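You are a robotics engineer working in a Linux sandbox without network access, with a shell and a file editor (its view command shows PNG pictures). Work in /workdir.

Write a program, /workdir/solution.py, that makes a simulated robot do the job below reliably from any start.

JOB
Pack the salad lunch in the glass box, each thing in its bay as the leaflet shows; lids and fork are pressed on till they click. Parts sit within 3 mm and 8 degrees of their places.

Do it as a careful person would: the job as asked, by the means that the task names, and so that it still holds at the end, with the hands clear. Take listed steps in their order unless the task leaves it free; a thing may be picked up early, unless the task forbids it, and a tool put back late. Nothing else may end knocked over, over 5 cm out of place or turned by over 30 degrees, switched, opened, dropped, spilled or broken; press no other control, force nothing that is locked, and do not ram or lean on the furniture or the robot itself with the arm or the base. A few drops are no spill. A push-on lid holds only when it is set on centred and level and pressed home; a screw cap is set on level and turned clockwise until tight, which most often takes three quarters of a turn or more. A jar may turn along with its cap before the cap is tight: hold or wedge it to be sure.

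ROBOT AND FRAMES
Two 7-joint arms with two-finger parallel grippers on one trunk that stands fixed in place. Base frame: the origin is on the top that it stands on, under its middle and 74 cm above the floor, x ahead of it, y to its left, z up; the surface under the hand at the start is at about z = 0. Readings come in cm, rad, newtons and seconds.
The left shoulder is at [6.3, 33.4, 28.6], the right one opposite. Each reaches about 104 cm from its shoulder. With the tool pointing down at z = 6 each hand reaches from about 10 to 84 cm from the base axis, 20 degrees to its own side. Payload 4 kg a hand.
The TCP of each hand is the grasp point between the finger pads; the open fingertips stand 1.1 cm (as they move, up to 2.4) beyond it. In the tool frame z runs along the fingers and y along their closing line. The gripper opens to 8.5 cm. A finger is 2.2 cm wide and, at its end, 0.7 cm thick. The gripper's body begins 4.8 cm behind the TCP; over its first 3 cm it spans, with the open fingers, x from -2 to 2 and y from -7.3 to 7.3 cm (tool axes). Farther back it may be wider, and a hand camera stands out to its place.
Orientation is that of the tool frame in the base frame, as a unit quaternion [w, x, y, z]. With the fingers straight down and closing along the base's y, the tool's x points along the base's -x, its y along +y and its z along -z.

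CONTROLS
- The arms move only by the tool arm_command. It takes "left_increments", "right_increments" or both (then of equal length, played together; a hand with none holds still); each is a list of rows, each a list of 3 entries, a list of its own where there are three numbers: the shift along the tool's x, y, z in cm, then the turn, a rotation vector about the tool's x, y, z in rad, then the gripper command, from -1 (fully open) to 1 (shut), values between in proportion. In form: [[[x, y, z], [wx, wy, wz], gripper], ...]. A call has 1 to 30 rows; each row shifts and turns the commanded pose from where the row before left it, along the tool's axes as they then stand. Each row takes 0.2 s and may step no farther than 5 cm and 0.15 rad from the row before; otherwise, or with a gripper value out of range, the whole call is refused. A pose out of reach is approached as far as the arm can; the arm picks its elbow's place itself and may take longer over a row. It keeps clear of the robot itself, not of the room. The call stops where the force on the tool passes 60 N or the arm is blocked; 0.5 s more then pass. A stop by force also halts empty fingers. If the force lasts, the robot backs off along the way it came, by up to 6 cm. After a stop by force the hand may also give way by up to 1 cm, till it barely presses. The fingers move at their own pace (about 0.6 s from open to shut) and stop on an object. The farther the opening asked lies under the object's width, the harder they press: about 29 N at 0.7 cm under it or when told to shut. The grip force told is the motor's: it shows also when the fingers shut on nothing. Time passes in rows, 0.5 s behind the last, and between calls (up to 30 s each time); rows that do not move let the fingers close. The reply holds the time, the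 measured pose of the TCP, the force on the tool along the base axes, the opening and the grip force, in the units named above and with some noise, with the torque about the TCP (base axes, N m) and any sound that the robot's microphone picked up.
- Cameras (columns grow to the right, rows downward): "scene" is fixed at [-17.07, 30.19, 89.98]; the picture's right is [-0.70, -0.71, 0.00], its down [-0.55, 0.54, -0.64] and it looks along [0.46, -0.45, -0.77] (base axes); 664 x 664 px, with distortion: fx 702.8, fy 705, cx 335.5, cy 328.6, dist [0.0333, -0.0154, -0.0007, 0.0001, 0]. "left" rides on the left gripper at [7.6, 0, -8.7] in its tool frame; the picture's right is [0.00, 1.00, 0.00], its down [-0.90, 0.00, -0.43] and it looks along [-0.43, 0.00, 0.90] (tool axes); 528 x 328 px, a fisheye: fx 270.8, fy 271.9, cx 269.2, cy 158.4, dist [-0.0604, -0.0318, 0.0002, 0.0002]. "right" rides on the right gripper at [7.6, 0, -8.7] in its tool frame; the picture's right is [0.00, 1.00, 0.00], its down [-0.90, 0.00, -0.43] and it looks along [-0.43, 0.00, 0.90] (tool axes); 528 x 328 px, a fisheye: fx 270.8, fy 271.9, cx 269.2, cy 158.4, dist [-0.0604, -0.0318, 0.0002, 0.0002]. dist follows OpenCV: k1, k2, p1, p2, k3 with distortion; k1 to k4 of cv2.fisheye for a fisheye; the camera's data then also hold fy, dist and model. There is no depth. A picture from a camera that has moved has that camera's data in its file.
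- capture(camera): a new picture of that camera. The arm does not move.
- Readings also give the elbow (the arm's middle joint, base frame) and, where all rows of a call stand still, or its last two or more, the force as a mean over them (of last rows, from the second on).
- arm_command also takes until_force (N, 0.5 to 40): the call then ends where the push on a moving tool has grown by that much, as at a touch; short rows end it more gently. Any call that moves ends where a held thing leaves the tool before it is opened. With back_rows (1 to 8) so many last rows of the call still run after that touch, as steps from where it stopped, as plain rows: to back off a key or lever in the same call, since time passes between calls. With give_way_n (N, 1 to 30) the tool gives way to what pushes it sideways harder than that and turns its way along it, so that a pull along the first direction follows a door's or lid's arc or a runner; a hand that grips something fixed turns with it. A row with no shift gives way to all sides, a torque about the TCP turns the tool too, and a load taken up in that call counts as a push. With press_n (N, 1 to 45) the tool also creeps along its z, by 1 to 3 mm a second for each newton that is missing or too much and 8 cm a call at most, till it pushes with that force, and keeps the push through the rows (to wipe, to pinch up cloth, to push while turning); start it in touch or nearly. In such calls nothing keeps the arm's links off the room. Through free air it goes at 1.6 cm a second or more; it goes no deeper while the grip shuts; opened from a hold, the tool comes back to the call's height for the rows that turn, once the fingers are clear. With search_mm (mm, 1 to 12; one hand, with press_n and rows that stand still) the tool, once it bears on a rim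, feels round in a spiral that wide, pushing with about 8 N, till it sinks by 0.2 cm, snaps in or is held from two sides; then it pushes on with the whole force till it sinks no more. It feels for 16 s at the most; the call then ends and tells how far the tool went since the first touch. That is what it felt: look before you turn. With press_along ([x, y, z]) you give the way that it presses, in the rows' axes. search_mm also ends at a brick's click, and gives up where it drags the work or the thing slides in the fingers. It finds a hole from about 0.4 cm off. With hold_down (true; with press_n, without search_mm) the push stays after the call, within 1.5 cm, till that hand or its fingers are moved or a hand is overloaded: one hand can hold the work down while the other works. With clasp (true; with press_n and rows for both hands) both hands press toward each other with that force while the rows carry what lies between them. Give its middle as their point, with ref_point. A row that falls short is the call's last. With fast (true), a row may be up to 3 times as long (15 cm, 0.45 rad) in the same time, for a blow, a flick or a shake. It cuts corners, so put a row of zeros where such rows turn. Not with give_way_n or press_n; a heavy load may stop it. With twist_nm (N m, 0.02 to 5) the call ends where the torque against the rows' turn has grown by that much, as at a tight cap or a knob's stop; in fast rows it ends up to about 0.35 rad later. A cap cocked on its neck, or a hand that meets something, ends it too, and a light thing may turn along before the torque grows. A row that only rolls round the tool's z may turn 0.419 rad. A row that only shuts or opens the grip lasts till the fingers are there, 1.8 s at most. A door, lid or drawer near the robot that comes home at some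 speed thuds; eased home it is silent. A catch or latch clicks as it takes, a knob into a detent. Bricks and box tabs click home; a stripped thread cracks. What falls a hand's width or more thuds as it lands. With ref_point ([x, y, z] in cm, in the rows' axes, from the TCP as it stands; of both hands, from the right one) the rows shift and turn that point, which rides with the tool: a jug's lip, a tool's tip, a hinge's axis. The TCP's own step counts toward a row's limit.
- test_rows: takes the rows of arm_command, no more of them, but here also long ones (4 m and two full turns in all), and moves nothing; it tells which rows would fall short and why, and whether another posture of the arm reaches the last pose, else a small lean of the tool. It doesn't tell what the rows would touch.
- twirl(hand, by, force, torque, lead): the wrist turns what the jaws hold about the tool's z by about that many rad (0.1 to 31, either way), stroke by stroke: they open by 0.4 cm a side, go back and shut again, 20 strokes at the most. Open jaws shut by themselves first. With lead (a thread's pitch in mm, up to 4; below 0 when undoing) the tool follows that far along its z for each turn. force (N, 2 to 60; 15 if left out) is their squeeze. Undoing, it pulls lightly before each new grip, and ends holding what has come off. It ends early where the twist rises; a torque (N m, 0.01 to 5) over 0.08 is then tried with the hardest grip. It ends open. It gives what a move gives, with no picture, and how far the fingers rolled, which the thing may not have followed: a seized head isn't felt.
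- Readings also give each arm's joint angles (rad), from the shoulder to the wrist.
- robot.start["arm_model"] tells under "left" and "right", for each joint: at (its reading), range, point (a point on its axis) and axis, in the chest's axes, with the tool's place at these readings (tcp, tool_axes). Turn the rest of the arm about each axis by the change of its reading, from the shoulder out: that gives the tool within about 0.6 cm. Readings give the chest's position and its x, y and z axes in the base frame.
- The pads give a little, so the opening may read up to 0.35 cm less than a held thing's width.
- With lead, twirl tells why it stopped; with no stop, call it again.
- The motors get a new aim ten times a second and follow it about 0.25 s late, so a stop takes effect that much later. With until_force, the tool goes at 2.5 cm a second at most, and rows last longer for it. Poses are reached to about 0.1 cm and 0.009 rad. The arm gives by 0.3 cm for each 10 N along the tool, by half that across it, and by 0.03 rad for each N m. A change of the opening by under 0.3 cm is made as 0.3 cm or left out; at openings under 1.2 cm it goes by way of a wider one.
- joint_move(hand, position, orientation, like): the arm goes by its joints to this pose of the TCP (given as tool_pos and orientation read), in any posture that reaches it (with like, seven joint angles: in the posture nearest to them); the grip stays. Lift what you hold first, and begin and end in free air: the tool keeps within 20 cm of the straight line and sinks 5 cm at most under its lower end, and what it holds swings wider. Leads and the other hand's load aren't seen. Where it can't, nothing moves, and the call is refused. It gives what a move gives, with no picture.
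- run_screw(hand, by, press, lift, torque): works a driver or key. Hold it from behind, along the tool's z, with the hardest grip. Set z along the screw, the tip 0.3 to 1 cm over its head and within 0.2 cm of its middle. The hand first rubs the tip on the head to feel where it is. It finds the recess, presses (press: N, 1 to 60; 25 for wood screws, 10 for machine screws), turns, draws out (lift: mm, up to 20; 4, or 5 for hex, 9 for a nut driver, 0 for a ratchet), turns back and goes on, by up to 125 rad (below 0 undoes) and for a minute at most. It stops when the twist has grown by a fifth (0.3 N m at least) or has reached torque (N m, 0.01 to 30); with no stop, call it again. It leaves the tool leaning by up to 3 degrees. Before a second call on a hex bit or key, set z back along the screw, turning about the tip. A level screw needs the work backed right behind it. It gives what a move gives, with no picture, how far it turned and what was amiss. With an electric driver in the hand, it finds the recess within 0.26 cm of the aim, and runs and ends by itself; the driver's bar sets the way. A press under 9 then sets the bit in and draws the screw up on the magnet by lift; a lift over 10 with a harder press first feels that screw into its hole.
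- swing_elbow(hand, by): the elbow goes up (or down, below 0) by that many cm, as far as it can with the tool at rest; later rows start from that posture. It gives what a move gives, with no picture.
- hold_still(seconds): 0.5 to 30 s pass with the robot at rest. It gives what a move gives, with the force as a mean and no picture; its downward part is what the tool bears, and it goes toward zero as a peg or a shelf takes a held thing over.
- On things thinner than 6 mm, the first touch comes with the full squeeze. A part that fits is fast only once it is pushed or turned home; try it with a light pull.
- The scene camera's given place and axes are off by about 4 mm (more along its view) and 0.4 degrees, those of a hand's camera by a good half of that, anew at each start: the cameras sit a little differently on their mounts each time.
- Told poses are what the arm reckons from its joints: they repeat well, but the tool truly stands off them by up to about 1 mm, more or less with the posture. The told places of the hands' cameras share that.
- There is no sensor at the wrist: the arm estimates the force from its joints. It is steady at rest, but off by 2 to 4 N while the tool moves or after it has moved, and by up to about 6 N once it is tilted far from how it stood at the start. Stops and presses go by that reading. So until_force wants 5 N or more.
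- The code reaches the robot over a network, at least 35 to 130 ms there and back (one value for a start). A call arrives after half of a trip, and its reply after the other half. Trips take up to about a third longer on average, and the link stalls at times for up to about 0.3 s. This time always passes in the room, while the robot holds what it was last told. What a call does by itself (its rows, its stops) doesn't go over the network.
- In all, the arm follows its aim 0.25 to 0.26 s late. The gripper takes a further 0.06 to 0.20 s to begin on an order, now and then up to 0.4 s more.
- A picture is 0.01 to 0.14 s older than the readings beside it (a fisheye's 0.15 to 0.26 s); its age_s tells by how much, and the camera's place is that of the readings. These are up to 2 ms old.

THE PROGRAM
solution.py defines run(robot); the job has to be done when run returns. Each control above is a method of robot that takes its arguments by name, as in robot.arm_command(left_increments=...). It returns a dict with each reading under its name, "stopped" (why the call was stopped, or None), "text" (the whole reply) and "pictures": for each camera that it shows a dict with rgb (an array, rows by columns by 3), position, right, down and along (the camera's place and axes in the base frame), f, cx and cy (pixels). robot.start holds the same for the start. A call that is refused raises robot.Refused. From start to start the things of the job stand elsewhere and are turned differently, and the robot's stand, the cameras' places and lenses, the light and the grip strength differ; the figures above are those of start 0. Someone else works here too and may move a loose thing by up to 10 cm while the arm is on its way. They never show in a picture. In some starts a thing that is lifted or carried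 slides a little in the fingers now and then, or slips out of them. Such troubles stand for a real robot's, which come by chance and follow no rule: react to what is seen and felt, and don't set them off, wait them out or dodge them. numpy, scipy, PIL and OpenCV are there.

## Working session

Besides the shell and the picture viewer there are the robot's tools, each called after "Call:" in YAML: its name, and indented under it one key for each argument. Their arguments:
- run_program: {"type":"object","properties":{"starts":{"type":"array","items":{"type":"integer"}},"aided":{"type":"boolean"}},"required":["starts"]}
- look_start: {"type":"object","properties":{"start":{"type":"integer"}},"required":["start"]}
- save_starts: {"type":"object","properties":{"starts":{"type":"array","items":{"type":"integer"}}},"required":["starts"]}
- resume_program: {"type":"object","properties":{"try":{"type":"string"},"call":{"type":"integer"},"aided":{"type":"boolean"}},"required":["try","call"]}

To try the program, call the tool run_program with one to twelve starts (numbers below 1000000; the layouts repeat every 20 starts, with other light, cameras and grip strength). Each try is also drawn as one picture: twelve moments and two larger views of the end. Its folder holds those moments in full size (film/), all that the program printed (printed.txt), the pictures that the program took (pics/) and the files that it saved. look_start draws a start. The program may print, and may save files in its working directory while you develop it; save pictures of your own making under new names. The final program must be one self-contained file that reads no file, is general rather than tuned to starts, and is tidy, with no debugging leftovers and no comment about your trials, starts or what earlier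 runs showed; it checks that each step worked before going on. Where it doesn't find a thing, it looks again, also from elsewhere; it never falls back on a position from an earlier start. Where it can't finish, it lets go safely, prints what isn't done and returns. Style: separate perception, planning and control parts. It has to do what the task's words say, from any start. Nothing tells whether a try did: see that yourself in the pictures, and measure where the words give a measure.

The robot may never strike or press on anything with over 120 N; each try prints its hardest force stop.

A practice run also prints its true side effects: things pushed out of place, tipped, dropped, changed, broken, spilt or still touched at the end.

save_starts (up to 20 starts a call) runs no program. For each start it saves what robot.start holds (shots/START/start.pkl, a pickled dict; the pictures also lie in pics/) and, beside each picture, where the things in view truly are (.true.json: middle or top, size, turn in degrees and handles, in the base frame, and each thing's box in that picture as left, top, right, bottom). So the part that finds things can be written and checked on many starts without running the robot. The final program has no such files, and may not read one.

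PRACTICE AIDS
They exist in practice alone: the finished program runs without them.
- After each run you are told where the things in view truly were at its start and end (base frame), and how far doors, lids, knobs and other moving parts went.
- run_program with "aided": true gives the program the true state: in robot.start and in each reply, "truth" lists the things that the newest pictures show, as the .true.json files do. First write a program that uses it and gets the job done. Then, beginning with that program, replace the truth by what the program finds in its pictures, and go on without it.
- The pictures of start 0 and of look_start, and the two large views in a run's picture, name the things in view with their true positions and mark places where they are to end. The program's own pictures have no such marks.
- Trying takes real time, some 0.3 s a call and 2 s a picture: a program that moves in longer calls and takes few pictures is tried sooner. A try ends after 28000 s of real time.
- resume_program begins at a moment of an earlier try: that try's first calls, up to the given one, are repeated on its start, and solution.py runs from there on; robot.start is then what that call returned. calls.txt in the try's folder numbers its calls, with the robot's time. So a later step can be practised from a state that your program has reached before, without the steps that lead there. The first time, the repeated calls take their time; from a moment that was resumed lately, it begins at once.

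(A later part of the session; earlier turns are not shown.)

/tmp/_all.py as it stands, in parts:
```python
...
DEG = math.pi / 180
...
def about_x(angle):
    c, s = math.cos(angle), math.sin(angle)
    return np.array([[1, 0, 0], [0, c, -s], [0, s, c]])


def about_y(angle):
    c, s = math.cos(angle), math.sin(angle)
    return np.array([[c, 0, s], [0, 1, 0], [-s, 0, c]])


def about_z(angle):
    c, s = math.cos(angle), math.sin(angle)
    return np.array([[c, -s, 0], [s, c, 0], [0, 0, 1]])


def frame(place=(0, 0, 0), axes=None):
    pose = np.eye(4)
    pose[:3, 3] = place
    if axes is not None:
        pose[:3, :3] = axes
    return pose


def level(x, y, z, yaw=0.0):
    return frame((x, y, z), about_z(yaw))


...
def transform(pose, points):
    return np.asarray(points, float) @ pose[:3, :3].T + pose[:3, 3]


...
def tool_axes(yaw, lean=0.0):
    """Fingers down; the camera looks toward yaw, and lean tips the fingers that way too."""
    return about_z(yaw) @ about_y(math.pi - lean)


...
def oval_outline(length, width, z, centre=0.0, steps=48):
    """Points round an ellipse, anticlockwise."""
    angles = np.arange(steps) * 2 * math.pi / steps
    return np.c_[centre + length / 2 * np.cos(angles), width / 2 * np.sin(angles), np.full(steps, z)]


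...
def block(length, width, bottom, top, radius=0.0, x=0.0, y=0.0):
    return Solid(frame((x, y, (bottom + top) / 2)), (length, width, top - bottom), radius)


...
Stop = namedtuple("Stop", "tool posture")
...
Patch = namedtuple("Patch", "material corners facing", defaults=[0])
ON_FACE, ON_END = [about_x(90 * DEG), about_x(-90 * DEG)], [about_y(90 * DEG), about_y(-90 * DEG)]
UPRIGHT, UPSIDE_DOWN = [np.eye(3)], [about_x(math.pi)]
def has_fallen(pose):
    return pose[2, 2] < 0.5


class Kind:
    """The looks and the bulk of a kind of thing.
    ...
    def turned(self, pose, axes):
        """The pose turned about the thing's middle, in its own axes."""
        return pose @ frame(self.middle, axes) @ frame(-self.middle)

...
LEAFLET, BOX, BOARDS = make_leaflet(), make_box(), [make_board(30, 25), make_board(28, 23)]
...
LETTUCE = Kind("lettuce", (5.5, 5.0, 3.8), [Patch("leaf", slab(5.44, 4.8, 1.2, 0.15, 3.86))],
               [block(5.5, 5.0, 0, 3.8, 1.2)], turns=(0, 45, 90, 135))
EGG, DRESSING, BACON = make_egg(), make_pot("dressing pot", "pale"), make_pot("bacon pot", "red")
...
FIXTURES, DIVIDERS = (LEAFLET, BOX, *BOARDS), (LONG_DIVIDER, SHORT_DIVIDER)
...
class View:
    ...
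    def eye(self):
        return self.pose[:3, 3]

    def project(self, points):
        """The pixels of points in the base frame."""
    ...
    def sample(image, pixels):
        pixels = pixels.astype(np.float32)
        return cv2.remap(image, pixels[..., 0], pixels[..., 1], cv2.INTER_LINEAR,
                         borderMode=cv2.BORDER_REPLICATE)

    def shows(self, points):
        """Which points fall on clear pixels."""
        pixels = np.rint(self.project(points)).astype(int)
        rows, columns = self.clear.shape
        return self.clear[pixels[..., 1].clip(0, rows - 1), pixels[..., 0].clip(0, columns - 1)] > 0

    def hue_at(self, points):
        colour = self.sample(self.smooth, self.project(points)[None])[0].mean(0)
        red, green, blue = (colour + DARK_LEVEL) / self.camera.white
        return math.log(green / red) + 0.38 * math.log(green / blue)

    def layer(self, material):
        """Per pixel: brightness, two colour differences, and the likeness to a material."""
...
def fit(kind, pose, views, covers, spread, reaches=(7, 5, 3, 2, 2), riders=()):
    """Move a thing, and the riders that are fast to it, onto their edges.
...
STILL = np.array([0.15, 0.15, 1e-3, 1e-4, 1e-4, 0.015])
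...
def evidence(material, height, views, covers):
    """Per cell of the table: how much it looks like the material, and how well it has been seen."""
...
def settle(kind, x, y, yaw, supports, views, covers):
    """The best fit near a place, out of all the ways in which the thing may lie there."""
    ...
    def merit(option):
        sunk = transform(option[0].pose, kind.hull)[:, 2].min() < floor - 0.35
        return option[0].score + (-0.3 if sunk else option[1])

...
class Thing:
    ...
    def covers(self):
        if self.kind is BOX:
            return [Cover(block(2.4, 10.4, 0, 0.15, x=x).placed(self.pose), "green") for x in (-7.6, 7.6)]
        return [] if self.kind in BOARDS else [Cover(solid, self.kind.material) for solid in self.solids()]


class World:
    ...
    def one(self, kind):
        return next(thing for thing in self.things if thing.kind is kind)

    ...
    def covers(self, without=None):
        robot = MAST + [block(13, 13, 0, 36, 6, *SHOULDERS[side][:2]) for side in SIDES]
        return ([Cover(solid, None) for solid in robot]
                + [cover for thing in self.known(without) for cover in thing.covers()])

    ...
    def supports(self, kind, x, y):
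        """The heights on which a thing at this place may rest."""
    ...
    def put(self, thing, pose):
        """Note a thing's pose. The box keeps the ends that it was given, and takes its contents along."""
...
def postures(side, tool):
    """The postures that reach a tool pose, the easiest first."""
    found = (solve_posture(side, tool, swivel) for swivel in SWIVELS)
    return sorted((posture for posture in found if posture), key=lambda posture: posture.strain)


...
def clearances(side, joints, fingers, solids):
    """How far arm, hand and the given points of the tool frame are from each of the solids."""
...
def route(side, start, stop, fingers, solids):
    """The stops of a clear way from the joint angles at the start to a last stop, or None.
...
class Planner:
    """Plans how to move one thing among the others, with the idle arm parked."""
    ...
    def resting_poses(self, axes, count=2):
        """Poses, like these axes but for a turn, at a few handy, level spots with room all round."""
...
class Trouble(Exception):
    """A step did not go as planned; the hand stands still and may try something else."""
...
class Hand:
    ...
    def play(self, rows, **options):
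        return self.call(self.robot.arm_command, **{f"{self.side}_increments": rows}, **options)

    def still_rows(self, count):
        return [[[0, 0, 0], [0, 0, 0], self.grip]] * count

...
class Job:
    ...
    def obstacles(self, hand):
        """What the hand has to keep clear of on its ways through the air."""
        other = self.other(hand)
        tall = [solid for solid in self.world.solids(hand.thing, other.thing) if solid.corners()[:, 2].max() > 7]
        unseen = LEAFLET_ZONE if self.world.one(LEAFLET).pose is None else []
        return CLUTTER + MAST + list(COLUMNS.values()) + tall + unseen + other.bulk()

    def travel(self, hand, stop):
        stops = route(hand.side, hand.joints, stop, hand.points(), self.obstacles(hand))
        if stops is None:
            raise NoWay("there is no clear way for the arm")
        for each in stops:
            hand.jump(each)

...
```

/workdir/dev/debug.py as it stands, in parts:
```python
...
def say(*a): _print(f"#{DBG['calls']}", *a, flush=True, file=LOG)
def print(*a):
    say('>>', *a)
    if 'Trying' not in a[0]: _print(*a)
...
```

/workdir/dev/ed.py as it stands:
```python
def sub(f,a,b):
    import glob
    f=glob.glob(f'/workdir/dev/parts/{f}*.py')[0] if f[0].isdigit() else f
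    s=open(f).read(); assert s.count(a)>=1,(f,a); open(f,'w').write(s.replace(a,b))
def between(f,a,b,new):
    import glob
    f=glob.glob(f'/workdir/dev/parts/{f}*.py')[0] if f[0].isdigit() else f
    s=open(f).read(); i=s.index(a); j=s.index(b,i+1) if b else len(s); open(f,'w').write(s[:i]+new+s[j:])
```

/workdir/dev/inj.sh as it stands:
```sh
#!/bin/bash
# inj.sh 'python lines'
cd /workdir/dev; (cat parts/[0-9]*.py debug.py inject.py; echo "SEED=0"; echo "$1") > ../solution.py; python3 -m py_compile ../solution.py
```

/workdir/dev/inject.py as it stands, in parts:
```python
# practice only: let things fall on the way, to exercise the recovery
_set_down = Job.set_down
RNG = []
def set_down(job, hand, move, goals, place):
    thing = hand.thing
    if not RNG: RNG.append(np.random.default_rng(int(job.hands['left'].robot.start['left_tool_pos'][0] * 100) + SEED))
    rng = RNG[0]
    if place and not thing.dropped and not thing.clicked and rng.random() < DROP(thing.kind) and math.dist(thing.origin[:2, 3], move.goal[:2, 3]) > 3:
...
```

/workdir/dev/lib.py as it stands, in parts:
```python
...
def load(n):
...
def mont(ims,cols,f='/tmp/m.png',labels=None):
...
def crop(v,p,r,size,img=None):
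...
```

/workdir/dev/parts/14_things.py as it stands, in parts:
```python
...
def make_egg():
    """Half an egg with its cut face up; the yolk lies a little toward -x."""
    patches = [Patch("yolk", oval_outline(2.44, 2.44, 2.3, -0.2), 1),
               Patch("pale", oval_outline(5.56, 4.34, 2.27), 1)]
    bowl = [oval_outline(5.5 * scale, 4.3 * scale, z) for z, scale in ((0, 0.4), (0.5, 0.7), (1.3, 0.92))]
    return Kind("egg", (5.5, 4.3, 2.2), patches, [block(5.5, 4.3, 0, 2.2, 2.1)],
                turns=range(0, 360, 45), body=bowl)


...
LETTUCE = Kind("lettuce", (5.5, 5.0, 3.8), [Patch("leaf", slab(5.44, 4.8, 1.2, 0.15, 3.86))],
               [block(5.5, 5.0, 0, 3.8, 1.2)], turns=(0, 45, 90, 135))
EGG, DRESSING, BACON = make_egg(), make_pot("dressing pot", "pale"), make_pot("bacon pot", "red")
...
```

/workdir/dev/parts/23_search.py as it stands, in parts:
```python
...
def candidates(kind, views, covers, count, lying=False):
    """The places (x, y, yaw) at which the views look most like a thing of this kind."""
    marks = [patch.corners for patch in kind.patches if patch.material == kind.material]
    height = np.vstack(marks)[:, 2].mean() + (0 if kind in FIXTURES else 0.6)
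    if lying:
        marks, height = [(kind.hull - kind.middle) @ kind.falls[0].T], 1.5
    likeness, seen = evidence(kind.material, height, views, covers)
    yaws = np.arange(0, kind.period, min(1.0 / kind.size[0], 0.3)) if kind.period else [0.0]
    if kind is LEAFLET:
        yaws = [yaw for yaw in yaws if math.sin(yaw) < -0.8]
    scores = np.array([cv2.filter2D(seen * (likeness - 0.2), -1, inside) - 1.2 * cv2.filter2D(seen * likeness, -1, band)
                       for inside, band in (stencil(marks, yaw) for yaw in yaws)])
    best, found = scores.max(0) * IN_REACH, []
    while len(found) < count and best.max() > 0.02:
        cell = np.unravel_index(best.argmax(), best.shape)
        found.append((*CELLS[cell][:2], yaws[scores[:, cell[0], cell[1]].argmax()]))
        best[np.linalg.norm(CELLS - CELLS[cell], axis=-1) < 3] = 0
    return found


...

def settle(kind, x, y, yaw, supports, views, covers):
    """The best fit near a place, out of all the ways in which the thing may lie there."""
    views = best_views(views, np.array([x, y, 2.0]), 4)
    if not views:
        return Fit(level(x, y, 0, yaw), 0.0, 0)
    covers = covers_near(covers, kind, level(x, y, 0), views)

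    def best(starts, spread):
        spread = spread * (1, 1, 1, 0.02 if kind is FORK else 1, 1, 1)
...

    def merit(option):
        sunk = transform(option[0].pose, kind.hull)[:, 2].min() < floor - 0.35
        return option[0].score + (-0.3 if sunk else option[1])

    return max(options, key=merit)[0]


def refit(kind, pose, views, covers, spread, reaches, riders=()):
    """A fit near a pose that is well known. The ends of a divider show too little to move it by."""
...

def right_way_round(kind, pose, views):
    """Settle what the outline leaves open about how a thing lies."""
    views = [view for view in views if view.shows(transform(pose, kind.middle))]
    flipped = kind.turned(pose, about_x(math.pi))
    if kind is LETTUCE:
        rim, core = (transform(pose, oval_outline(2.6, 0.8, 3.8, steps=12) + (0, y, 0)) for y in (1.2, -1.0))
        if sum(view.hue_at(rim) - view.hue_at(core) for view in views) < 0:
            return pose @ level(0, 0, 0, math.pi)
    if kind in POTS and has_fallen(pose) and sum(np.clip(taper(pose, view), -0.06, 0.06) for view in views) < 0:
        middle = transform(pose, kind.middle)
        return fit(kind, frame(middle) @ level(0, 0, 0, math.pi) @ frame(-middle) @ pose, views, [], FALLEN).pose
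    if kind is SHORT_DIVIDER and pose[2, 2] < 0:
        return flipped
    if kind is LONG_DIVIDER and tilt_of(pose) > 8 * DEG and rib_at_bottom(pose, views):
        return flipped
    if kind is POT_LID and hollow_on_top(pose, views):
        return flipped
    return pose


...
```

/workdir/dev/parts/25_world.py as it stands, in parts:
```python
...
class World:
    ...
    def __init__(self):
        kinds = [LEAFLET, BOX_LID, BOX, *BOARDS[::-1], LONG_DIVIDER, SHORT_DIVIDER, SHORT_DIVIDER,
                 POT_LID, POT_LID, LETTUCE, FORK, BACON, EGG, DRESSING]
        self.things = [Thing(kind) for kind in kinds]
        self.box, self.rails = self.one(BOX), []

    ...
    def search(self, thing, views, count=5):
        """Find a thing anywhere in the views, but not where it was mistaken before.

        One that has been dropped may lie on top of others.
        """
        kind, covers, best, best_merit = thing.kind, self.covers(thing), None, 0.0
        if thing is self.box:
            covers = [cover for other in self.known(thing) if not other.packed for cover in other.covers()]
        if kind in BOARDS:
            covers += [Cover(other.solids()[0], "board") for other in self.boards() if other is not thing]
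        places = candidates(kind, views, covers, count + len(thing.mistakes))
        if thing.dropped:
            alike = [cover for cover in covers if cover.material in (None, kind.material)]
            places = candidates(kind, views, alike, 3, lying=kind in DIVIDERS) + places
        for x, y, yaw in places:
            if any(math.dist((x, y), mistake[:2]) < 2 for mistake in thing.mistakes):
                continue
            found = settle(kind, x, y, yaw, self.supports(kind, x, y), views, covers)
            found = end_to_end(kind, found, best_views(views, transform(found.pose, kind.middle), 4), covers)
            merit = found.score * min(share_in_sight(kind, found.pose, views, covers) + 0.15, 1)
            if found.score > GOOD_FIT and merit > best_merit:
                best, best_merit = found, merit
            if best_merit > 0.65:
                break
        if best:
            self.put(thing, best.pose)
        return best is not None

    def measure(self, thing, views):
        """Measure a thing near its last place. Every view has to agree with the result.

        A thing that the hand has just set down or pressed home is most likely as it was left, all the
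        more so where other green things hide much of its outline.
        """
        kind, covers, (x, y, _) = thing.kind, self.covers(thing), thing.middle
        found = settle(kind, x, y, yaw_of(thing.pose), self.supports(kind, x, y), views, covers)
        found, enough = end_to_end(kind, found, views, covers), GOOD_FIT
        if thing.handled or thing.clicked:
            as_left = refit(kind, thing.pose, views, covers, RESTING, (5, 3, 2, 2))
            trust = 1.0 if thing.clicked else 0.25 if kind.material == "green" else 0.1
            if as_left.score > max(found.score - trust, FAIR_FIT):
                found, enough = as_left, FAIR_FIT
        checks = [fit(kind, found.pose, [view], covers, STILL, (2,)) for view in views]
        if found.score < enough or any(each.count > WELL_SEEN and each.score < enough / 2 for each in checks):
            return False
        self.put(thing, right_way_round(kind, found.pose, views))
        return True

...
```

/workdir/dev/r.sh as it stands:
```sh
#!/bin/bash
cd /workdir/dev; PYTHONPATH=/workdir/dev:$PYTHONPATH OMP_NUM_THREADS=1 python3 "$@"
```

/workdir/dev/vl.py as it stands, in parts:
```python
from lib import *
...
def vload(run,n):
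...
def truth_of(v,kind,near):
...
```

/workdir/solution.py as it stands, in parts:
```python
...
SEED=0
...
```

```bash
cd /workdir/dev; cat parts/22_fit.py; cat > t29.py <<'E'
from vl import *
ims=[];labs=[]
for run in ('031_start11','031_start6','031_start1','031_start0'):
    last=None;cnt=0
    for f in sorted(glob.glob(f'/workdir/runs/{run}/v*.pkl')):
        n=int(f[-7:-4]); d=pickle.load(open(f,'rb'))
        t=[t for t in d['truth'] if t['name']=='lettuce chunk']
        if not t or d['holding'] is not None: continue
        t=t[0]; v=vload(run,n); c=np.array(t['centre'])
        if math.dist(v.eye,c)>25 or not v.shows(c): continue
        key=(tuple(np.round(c,0)),t['tilt'])
        cnt=cnt+1 if key==last else 0; last=key
        if cnt<(4 if t['tilt']>20 else 1):
            r=4.6*v.focal[0]/math.dist(v.eye,c); im=crop(v,c,r,170).astype(float); ims.append(im*200/np.percentile(im,98)); labs.append(f"{run[9:]}:{n} t{t['tilt']} z{c[2]}")
print(len(ims)); mont(ims[:42],7,labels=labs)
E
./r.sh t29.py
```

```text
# =============================================================================================
# Perception: fitting a thing's outline to the edges in pictures
# =============================================================================================

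PROFILE_STEP = 0.5
Edges = namedtuple("Edges", "points slopes offsets strengths")
Fit = namedtuple("Fit", "pose score count")
Cover = namedtuple("Cover", "solid material")
Rider = namedtuple("Rider", "kind place covers")


def outline(patch, pose, view):
    """Points round a patch as a view sees it, each with its pixel and the outward direction there."""
    camera, corners = view.pose, transform(pose, patch.corners)
    local = (corners - camera[:3, 3]) @ camera[:3, :3]
    turned_away = patch.facing and patch.facing * unit(camera[:3, 3] - corners[0]) @ pose[:3, 2] < 0.2
    if turned_away or local[:, 2].min() < 1:
        return None
    order = cv2.convexHull((local[:, :2] / local[:, 2:]).astype(np.float32), returnPoints=False)[:, 0]
    ring = corners[np.append(order, order[0])]
    lengths = np.linalg.norm(np.diff(view.project(ring), axis=0), axis=1)
    shares = np.r_[0, np.cumsum(lengths ** 0.8)]
    count = int(np.clip(lengths.sum() / 3.5, 16, 100))
    at = np.interp((np.arange(count) + 0.5) / count * shares[-1], shares, np.arange(len(ring)))
    index = at.astype(int)
    along = ring[index + 1] - ring[index]
    points = ring[index] + (at - index)[:, None] * along
    pixels, *moved = view.project(points + 0.01 * np.vstack([np.zeros(3), np.eye(3)])[:, None])
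    jacobian = (np.stack(moved, -1) - pixels[..., None]) / 0.01
    tangents = unit(np.einsum("nij,nj->ni", jacobian, unit(along)))
    normals = np.c_[tangents[:, 1], -tangents[:, 0]]
    return points, pixels, normals, np.einsum("ni,nij->nj", normals, jacobian)


def find_edges(patch, pose, view, covers, reach):
    """For the points in sight on a patch's outline, the best edge within so many pixels."""
    found = outline(patch, pose, view)
    if found is None:
        return None
    visible, eye = view.shows(found[0]), view.eye
    for cover in covers + view.covers:
        visible &= ~cover.solid.hides(eye, found[0], behind=cover.material == patch.material)
    if not visible.any():
        return None
    points, pixels, normals, slopes = (values[visible] for values in found)
    steps = np.arange(-reach - 2, reach + 2.1, PROFILE_STEP)
    profiles = view.sample(view.layer(patch.material), pixels[:, None] + steps[:, None] * normals[:, None])
    change = np.linalg.norm(profiles[:, 5:-3, :3] - profiles[:, 3:-5, :3], axis=-1)
    contrast = change / (profiles[:, :, 0].mean(1, keepdims=True) + 10)
    inside, outside = profiles[:, :-8, 3], profiles[:, 8:, 3]
    if patch.material in ("pale", "glass"):
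        gate = inside
    else:
        gate = ramp(np.maximum(inside, profiles[:, 2:-6, 3]) - outside, 0.08, 0.4)
    steps, rows = steps[4:-4], np.arange(len(points))
    peaks = (change[:, 1:-1] >= change[:, :-2]) & (change[:, 1:-1] >= change[:, 2:])
    strength = (ramp(contrast, 0.012, 0.05) * gate)[:, 1:-1] * peaks
    merit = strength * np.sqrt(contrast[:, 1:-1]) * np.exp(-0.7 * (steps[1:-1] / reach) ** 2)
    best = merit.argmax(1)
    before, peak, after = (change[rows, best + k] for k in range(3))
    fine = np.clip(0.5 * (before - after) / (before - 2 * peak + after - 1e-9), -1, 1)
    return Edges(points, slopes, steps[best + 1] + fine * PROFILE_STEP, strength[rows, best])


def edges_of(kind, pose, view, covers, reach):
    found = [find_edges(patch, pose, view, covers, reach) for patch in kind.patches_at(pose)]
    return [edges for edges in found if edges is not None]


def sensitivity(edges, pivot):
    """How many pixels each edge point moves for a small shift and turn in the pivot's axes."""
    turning = np.cross(edges.points - pivot[:3, 3], edges.slopes)
    return np.hstack([edges.slopes @ pivot[:3, :3], turning @ pivot[:3, :3]])


def robust_step(matrix, offsets, strengths, so_far, spread, reach):
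    """The step that best meets the edges, ignoring stray ones, while the sum keeps near the spread."""
    prior, step = np.diag((0.6 / np.asarray(spread)) ** 2), np.zeros(len(so_far))
    for scale in np.array([4.0, 2.0, 1.0, 1.0]) * max(0.5, reach / 5):
        weighted = matrix.T * (strengths / (1 + ((matrix @ step - offsets) / scale) ** 2))
        step = np.linalg.solve(weighted @ matrix + prior, weighted @ offsets - prior @ so_far)
    return step


def covers_near(covers, kind, pose, views):
    """The covers that lie near a line of sight to a thing."""
    middle, radius = transform(pose, kind.middle), np.linalg.norm(kind.size) / 2 + 4
    sight = np.vstack([middle + np.arange(-9, 40, 3)[:, None] * unit(view.eye - middle) for view in views])
    return [cover for cover in covers if cover.solid.distance(sight).min() < radius]


def fit(kind, pose, views, covers, spread, reaches=(7, 5, 3, 2, 2), riders=()):
    """Move a thing, and the riders that are fast to it, onto their edges.

    The spread tells how far it may go and turn, along its length, across it and upward.
    """
    pivot = frame(transform(pose, kind.middle), about_z(yaw_of(pose)))
    relative, total = inverse(pivot) @ pose, np.zeros(6)
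    parts = [Rider(kind, np.eye(4), covers), *riders]
    for reach in reaches:
        found = [edges for view in views for part in parts
                 for edges in edges_of(part.kind, pose @ part.place, view, part.covers, reach)]
        if not found:
            return Fit(pose, 0.0, 0)
        edges = Edges(*map(np.concatenate, zip(*found)))
        matrix = sensitivity(edges, frame(transform(pivot, total[:3]), pivot[:3, :3]))
        step = robust_step(matrix, edges.offsets, edges.strengths, total, spread, reach)
        total += step
        pose = nudged(pivot, total) @ relative
    met = edges.strengths * np.exp(-((matrix @ step - edges.offsets) / 1.1) ** 2)
    return Fit(pose, float(met.sum() / (len(met) + 12)), len(met))


def calibrate(camera, box_pose, views, covers):
    """Find how a camera sits on its mount from views all round the box. Returns the box's fit."""
    pivot, total = box_pose, np.zeros(12)
    spread = np.r_[2, 2, 1e-3, 1e-4, 1e-4, 0.1, [0.25] * 3, [0.004] * 3]
    for reach in (9, 7, 5, 3, 2, 2):
        box_pose, camera.offset = nudged(pivot, total[:6]), total[6:].copy()
        found = [(edges, view) for view in views for edges in edges_of(BOX, box_pose, view, covers, reach)]
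        matrix = np.vstack([np.hstack([sensitivity(edges, box_pose), -sensitivity(edges, view.pose)])
                            for edges, view in found])
        edges = Edges(*map(np.concatenate, zip(*(edges for edges, _ in found))))
        total += robust_step(matrix, edges.offsets, edges.strengths, total, spread, reach)
    camera.offset = total[6:].copy()
    return fit(BOX, nudged(pivot, total[:6]), views, covers, spread[:6], (2,))
30
```

View /tmp/m.png

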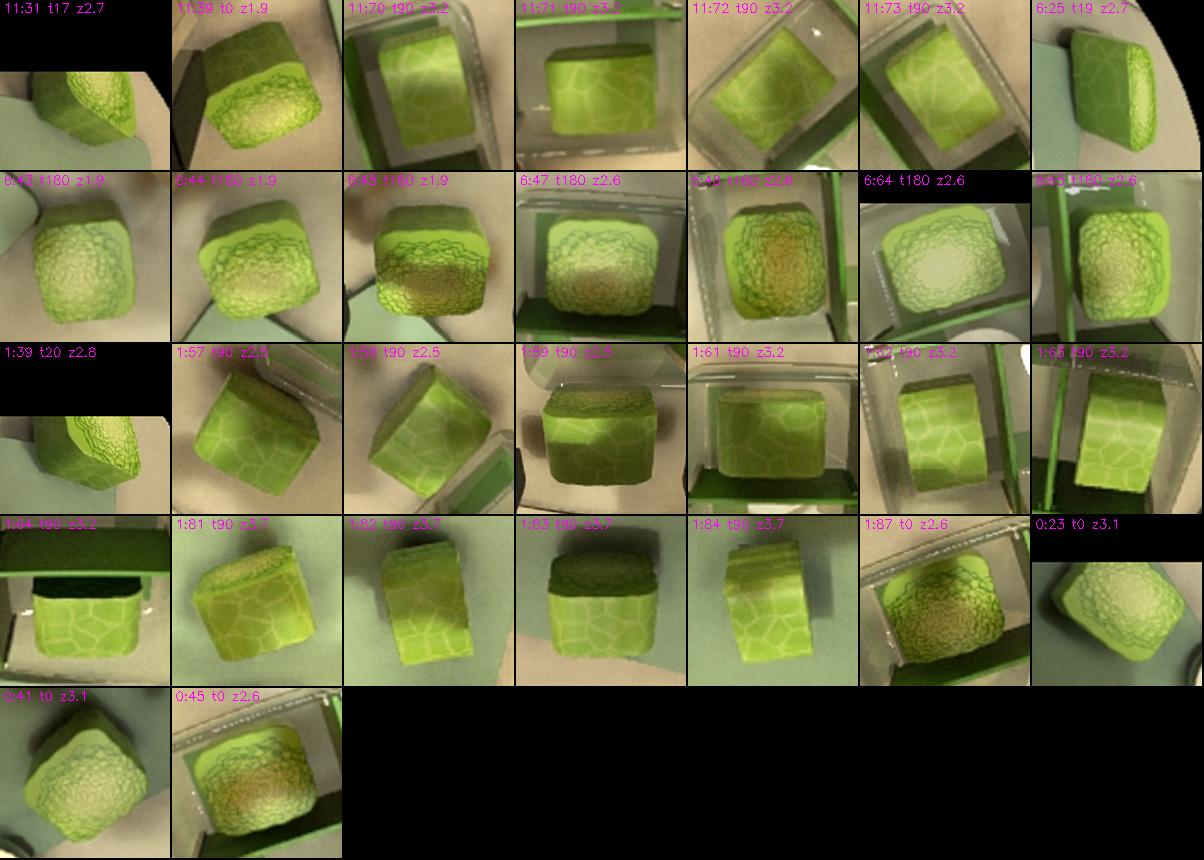

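```bash
cd /workdir/dev; cat > t30.py <<'E'
from vl import *
def cut_face(pose, view, blur=(1.0,4)):
    x, y = np.meshgrid(np.arange(-2.4, 2.41, 0.08), np.arange(-2.1, 2.11, 0.08))
    face = np.log(view.sample(view.rgb.astype(np.float32)[...,1]+10, view.project(transform(pose, np.stack([x, y, 0 * x + 3.8], -1)))))
    return cv2.GaussianBlur(face,(0,0),blur[0]) - cv2.GaussianBlur(face, (0, 0), blur[1])
def like(a,b): return cv2.matchTemplate(a,np.ascontiguousarray(b[5:-5,5:-5]),cv2.TM_CCOEFF_NORMED).max()
ims=[];labs=[]
for run in sorted(glob.glob('/workdir/runs/03[01]_*')):
    run=run.split('/')[-1]; ref=None; out=[]
    for l in open(f'/workdir/runs/{run}/log.txt'):
        if 'measure lettuce True' not in l: continue
        ns=eval(l[l.index('['):l.index(']')+1]); tl=int(l.split('/')[-1])
        if 45<tl<135: continue
        pose=vload(run,ns[-1]+1).W.one(LETTUCE).pose
        vs=[vload(run,n) for n in ns]; fs=[cut_face(pose,v) for v in vs]
        if ref is None: ref=fs; ims.append(128+fs[0]*900); labs.append(run[9:])
        else:
            out.append(f"t{tl} {np.mean([like(a,b) for a in ref for b in fs]):.2f}/{np.mean([like(a,b[:,::-1]) for a in ref for b in fs]):.2f}")
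            if tl>100: ims.append(128+fs[0]*900); labs.append('flip')
    print(run,' | '.join(out))
mont([cv2.resize(i,None,fx=2,fy=2) for i in ims],9,labels=labs)
E
./r.sh t30.py
```

```text
030_start31 t17 0.76/0.31 | t0 0.61/0.30
030_start34 t0 0.70/0.30
030_start40 t0 0.73/0.27 | t0 0.70/0.31
030_start41 t20 0.77/0.31 | t0 0.63/0.25
030_start42 t0 0.75/0.34
030_start43 t0 0.66/0.18
031_start0 t0 0.68/0.27 | t0 0.62/0.18 | t0 0.68/0.23
031_start1 t20 0.76/0.26 | t0 0.60/0.16 | t0 0.60/0.19 | t0 0.59/0.21 | t0 0.65/0.22 | t0 0.62/0.24 | t0 0.68/0.30
031_start10 t0 0.67/0.31 | t0 0.67/0.31 | t0 0.66/0.32 | t0 0.73/0.31 | t0 0.72/0.26 | t0 0.61/0.21 | t0 0.70/0.29
031_start11 t17 0.77/0.27 | t0 0.69/0.32
031_start5 t0 0.74/0.36 | t0 0.72/0.33 | t0 0.65/0.29
031_start6 t19 0.75/0.32 | t180 0.26/0.71 | t180 0.21/0.60 | t180 0.28/0.68 | t180 0.27/0.71
031_start8 t19 0.80/0.36 | t0 0.69/0.27 | t0 0.71/0.28
031_start9 t20 0.77/0.26 | t0 0.77/0.32 | t0 0.68/0.26
```

View /tmp/m.png

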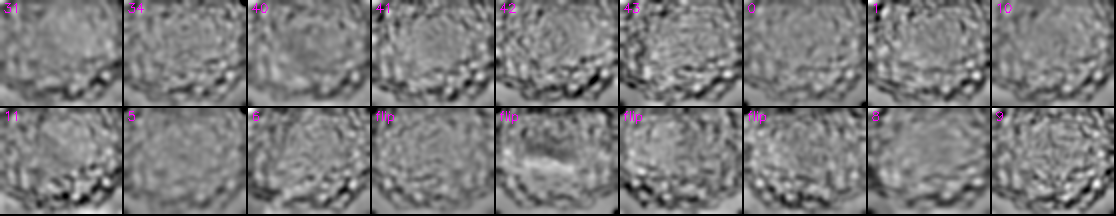

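```bash
cd /workdir/runs; for f in 0[12]*/log.txt 03*/log.txt; do grep -A6 -E "left the tool; |has slipped out" $f | grep -v '  !' | awk -v f=${f%%/*} '/left the tool|slipped out/{w=1;next} w&&/search/{print f, $0; w=0}' ; done 2>/dev/null | cut -c1-140 | sed 's/\[[0-9, ]*\] \[/[/' | tail -45; ls -d 0[12]*/ 03*/ | wc -l
```

```text
020_start12 #157 search short divider False [35]  err [-0.04  0.67  0.75] y-5 t35/90
020_start3 #80 search long divider True [31.01 41.72  3.52] err [-0.09  0.02 -0.08] y-0 t12/10
023_start1 #136 search long divider True [37.37 34.61  3.56] err [ 0.07  0.01 -0.04] y-0 t11/10
023_start1 #723 search fork True [30.17 22.78  1.65] err [-0.13  0.08 -0.05] y-0 t0/180
023_start15 #197 search short divider True [31.38 44.19  3.6 ] err [-0.02 -0.01  0.  ] y-0 t0/0
023_start15 #662 search box lid True [ 36.43 -17.98   2.55] err [-0.17 -0.08 -0.05] y-0 t0/0
024_start12 #128 search long divider True [32.08 32.38  1.84] err [-0.12 -0.02  0.04] y0 t90/90
024_start12 #210 search short divider True [34.41 37.07  3.6 ] err [ 0.01 -0.03  0.  ] y0 t0/0
024_start2 #86 search long divider True [33.91 49.    3.65] err [ 0.11 -0.    0.05] y0 t3/3
024_start2 #148 search short divider True [34.46 38.59  3.6 ] err [ 0.06 -0.01  0.  ] y1 t0/0
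024_start2 #446 search short divider True [31.53 33.34  1.47] err [0.13 0.04 0.07] y0 t90/90
024_start7 #119 search long divider True [33.03 20.32  2.33] err [-0.07  0.02  0.03] y-0 t63/65
024_start7 #560 search long divider True [15.8  13.92  2.36] err [-0.1   0.12  0.06] y-0 t63/65
024_start9 #344 search short divider True [15.31  2.85  0.27] err [0.01 0.05 0.07] y0 t90/90
024_start9 #378 search short divider True [15.29  3.22  0.29] err [-0.01  0.12  0.09] y-0 t90/90
027_start2 #352 search long divider True [ 44.02 -10.59   2.3 ] err [0.12 0.11 0.3 ] y-0 t86/89
027_start7 #123 search long divider True [32.8  20.25  2.33] err [-0.    0.05  0.03] y0 t63/65
027_start7 #160 search long divider True [32.79 20.24  2.35] err [-0.01  0.04  0.05] y-0 t64/65
027_start7 #210 search long divider True [32.82 20.23  2.44] err [-0.08  0.03  0.14] y-0 t64/65
027_start7 #247 search long divider True [32.75 20.28  2.35] err [-0.05 -0.02  0.05] y-0 t64/65
027_start7 #284 search long divider True [32.78 20.4   2.39] err [-0.02  0.    0.09] y-0 t64/65
027_start7 #346 search long divider True [22.3  20.93  1.9 ] err [-0.1   0.13  0.1 ] y-0 t90/90
028_start23 #418 search pot lid False [74, 75, 76]  
028_start28 #468 search box lid True [ 42.44 -22.06   2.55] err [ 0.04 -0.06 -0.05] y0 t0/0
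029_start34 #157 search short divider True [29.86 38.14  3.6 ] err [ 0.06 -0.06  0.  ] y-0 t0/0
030_start34 #157 search short divider True [28.65 38.34  3.66] err [ 0.05 -0.06  0.06] y-0 t7/7
030_start34 #330 search dressing pot True [36.5  22.88  2.9 ] err [-0.   -0.02 -0.  ] y-0 t0/0
030_start42 #525 search fork True [23.82 43.12  1.65] err [ 0.02  0.02 -0.05] y0 t0/0
115
```

```bash
cd /workdir/dev; cat > /tmp/e.py <<'E'
from ed import *
sub('14','''    bowl = [oval_outline(5.5 * scale, 4.3 * scale, z) for z, scale in ((0, 0.4), (0.5, 0.7), (1.3, 0.92))]
    return Kind("egg", (5.5, 4.3, 2.2), patches, [block(5.5, 4.3, 0, 2.2, 2.1)],
                turns=range(0, 360, 45), body=bowl)''','''    bowl = [oval_outline(5.5 * scale, 4.3 * scale, z) for z, scale in ((0, 0.4), (0.5, 0.7), (1.3, 0.92), (2.2, 1))]
    return Kind("egg", (5.5, 4.3, 2.2), patches, [block(5.5, 4.3, 0, 2.2, 2.1)], turns=range(0, 360, 45),
                falls=UPSIDE_DOWN, fallen_patches=[Patch("pale", np.vstack(bowl))])''')
sub('14','''[block(5.5, 5.0, 0, 3.8, 1.2)], turns=(0, 45, 90, 135))''','''[block(5.5, 5.0, 0, 3.8, 1.2)], turns=(0, 45, 90, 135), falls=[ON_FACE[0], ON_END[0]])''')
sub('23','''    marks = [patch.corners for patch in kind.patches if patch.material == kind.material]
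    height = np.vstack(marks)[:, 2].mean() + (0 if kind in FIXTURES else 0.6)
    if lying:
        marks, height = [(kind.hull - kind.middle) @ kind.falls[0].T], 1.5
    likeness, seen = evidence(kind.material, height, views, covers)
''','''    marks = [patch.corners for patch in kind.patches if patch.material == kind.material]
    material, height = kind.material, np.vstack(marks)[:, 2].mean() + (0 if kind in FIXTURES else 0.6)
    if lying:
        material, marks, height = kind.fallen_patches[0].material, [(kind.hull - kind.middle) @ kind.falls[0].T], 1.5
    likeness, seen = evidence(material, height, views, covers)
''')
sub('25','lying=kind in DIVIDERS) + places','lying=kind in (*DIVIDERS, EGG)) + places')
sub('23','''def right_way_round(kind, pose, views):
    """Settle what the outline leaves open about how a thing lies."""
    views = [view for view in views if view.shows(transform(pose, kind.middle))]
    flipped = kind.turned(pose, about_x(math.pi))
    if kind is LETTUCE:
        rim, core = (transform(pose, oval_outline(2.6, 0.8, 3.8, steps=12) + (0, y, 0)) for y in (1.2, -1.0))
        if sum(view.hue_at(rim) - view.hue_at(core) for view in views) < 0:
            return pose @ level(0, 0, 0, math.pi)
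''','''def leaf_patterns(pose, views):
    """The fine pattern on the upper cut face of the lettuce, set square, as each of the views shows it."""
    x, y = np.meshgrid(np.arange(-2.4, 2.41, 0.08), np.arange(-2.1, 2.11, 0.08))
    points = transform(pose, np.stack([x, y, np.full_like(x, 3.8)], -1))
    faces = [np.log(view.sample(view.smooth[..., 1], view.project(points)) + 10) for view in views]
    return [face - cv2.GaussianBlur(face, (0, 0), 4) for face in faces]


def mirrored(patterns, known):
    """Whether patterns are more like the mirror images of the known ones than like these themselves."""
    def likeness(step):
        return np.mean([cv2.matchTemplate(pattern, other[5:-5, 5:-5][:, ::step].copy(), cv2.TM_CCOEFF_NORMED).max()
                        for pattern in patterns for other in known])
    return likeness(-1) > likeness(1) + 0.1


def lettuce_way_round(pose, views, top):
    """The lettuce's core is paler than its rim, and its lower cut face mirrors the known top."""
    if abs(pose[2, 2]) < 0.8:
        return pose
    if pose[2, 2] < 0:
        pose = LETTUCE.turned(pose, about_y(math.pi))
    rim, core = (transform(pose, oval_outline(2.6, 0.8, 3.8, steps=12) + (0, y, 0)) for y in (1.2, -1.0))
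    if sum(view.hue_at(rim) - view.hue_at(core) for view in views) < 0:
        pose = pose @ level(0, 0, 0, math.pi)
    return LETTUCE.turned(pose, about_y(math.pi)) if top and mirrored(leaf_patterns(pose, views), top) else pose


def right_way_round(kind, pose, views, lettuce_top):
    """Settle what the outline leaves open about how a thing lies."""
    views = [view for view in views if view.shows(transform(pose, kind.middle))]
    flipped = kind.turned(pose, about_x(math.pi))
    if kind is LETTUCE:
        return lettuce_way_round(pose, views, lettuce_top)
''')
sub('25','''        self.put(thing, right_way_round(kind, found.pose, views))
''','''        self.put(thing, right_way_round(kind, found.pose, views, self.lettuce_top))
        if kind is LETTUCE and not self.lettuce_top and thing.pose[2, 2] > 0.8:
            self.lettuce_top = leaf_patterns(thing.pose, views)
''')
sub('25','self.box, self.rails = self.one(BOX), []','self.box, self.rails, self.lettuce_top = self.one(BOX), [], []')
E
python3 - < /tmp/e.py; cat > t31.py <<'E'
from vl import *
for run,sets in (('031_start11',[[45,46,47],[70,71],[72,73],[72,73,74,75],[76,77,78,79],[80,81],[84,85]]),('031_start1',[[57,58],[61,62],[61,62,63,64],[81,82],[81,82,83,84]])):
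    for ns in sets:
        vs=[vload(run,n) for n in ns]; W=vs[-1].W; th=W.one(LETTUCE); t=truth_of(vs[-1],LETTUCE,np.zeros(3))
        if t is None: continue
        x,y,_=t['centre']; t0=time.time(); f=settle(LETTUCE,x+.3,y-.3,0.3,W.supports(LETTUCE,x,y),vs,W.covers(th))
        print(run,ns,round(f.score,2),f.count,transform(f.pose,LETTUCE.middle)-t['centre'],f.pose[2,:3],t['tilt'],[round(fit(LETTUCE,f.pose,[v],W.covers(th),STILL,(2,)).score,2) for v in vs],round(time.time()-t0,1))
E
./r.sh t31.py
```

```text
031_start11 [45, 46, 47] 0.66 147 [-0.009  0.113  0.041] [ 0.  1. -0.] 90 [0.68, 0.58, 0.51] 0.8
031_start11 [70, 71] 0.76 137 [ 0.067 -0.062  0.115] [-0.  1.  0.] 90 [0.68, 0.73] 0.6
031_start11 [72, 73] 0.75 128 [ 0.056 -0.089  0.049] [0. 1. 0.] 90 [0.71, 0.67] 0.6
031_start11 [72, 73, 74, 75] 0.77 243 [ 0.051 -0.088  0.057] [-0.  1.  0.] 90 [0.69, 0.67, 0.62, 0.72] 1.2
031_start11 [76, 77, 78, 79] 0.63 248 [ 0.045 -0.115  0.019] [-0.  1.  0.] 90 [0.71, 0.49, 0.5, 0.69] 1.2
031_start11 [80, 81] 0.63 141 [ 0.017 -0.102  0.071] [-0.  1.  0.] 90 [0.71, 0.53] 0.6
031_start11 [84, 85] 0.57 145 [-0.012  0.058  0.178] [ 0.  1. -0.] 90 [0.75, 0.33] 0.6
031_start1 [57, 58] 0.75 143 [-0.072  0.034  0.063] [-0.  1.  0.] 90 [0.75, 0.64] 0.5
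031_start1 [61, 62] 0.64 141 [0.033 0.083 0.012] [-0.  1.  0.] 90 [0.48, 0.72] 0.6
031_start1 [61, 62, 63, 64] 0.62 248 [0.026 0.09  0.024] [-0.  1.  0.] 90 [0.47, 0.73, 0.44, 0.62] 1.0
031_start1 [81, 82] 0.69 140 [ 0.09   0.083 -0.028] [-0.  1.  0.] 90 [0.74, 0.56] 0.5
031_start1 [81, 82, 83, 84] 0.68 271 [0.046 0.051 0.004] [-0.  1.  0.] 90 [0.75, 0.58, 0.68, 0.74] 1.0
```

```bash
cd /workdir/dev; cat > /tmp/e.py <<'E'
from ed import *
sub('23','''def settle(kind, x, y, yaw, supports, views, covers):''','''def shows_yolk(pose, views):
    """Whether there is yolk where an egg in this pose would have it."""
    spot = transform(pose, oval_outline(1.6, 1.6, 2.3, -0.2))
    return max(view.sample(view.layer("yolk"), view.project(spot)[None])[..., 3].mean() for view in views) > 0.3


def settle(kind, x, y, yaw, supports, views, covers):''')
sub('23','''    def merit(option):
        sunk = transform(option[0].pose, kind.hull)[:, 2].min() < floor - 0.35
        return option[0].score + (-0.3 if sunk else option[1])

    return max(options, key=merit)[0]
''','''    def merit(option):
        found, bonus = option
        sunk = transform(found.pose, kind.hull)[:, 2].min() < floor - 0.35
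        wrong_face = kind is EGG and has_fallen(found.pose) == shows_yolk(flat.pose, views)
        return found.score + (-0.3 if sunk else bonus) - wrong_face

    return max(options, key=merit)[0]
''')
E
python3 - < /tmp/e.py; cat >> inject.py <<'E'
def tumble(job, hand, rng):
    """Tip the thing over in the air above a free spot and let it go."""
    thing = hand.thing; spot = Planner(job.world, thing).resting_poses(np.eye(3))[0][:3, 3]
    for k in range(400):
        lean = rng.choice([-1, 1]) * rng.uniform(*TILT)
        axes = about_z(rng.uniform(0, 6.28)) @ tool_axes(0, lean * DEG); tool = frame((spot[0], spot[1], 15), axes)
        ps = postures(hand.side, tool)
        if ps and clearances(hand.side, ps[0].joints, hand.points(), job.obstacles(hand)).min() > 2.5 and route(hand.side, hand.joints, Stop(tool, ps[0]), hand.points(), job.obstacles(hand)): break
    job.travel(hand, Stop(tool, ps[0])); op = float(np.clip(1 - 2 * (hand.width + 1.3) / 8.5, -1, 1))
    hand.play([[[0, 0, 0], [0, 0, 0], op]] * 4); hand.play(hand.still_rows(2)); say('INJECTED tumble of', thing.kind.name, lean, hand.pose[:3, 3])
    raise Trouble('it slipped out')
TUMBLE = lambda k: 0; TILT = (85, 125)
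def set_down2(job, hand, move, goals, place):
    if not RNG: RNG.append(np.random.default_rng(int(job.hands['left'].robot.start['left_tool_pos'][0] * 100) + SEED))
    if place and not hand.thing.dropped and not hand.thing.clicked and RNG[0].random() < TUMBLE(hand.thing.kind): tumble(job, hand, RNG[0])
    return set_down(job, hand, move, goals, place)
Job.set_down = set_down2
E
./inj.sh 'DROP=lambda k: 0; TUMBLE=lambda k: 1; LEAFLET_STEPS[:]=LEAFLET_STEPS[3:5]'
```

```text
(no output)
```

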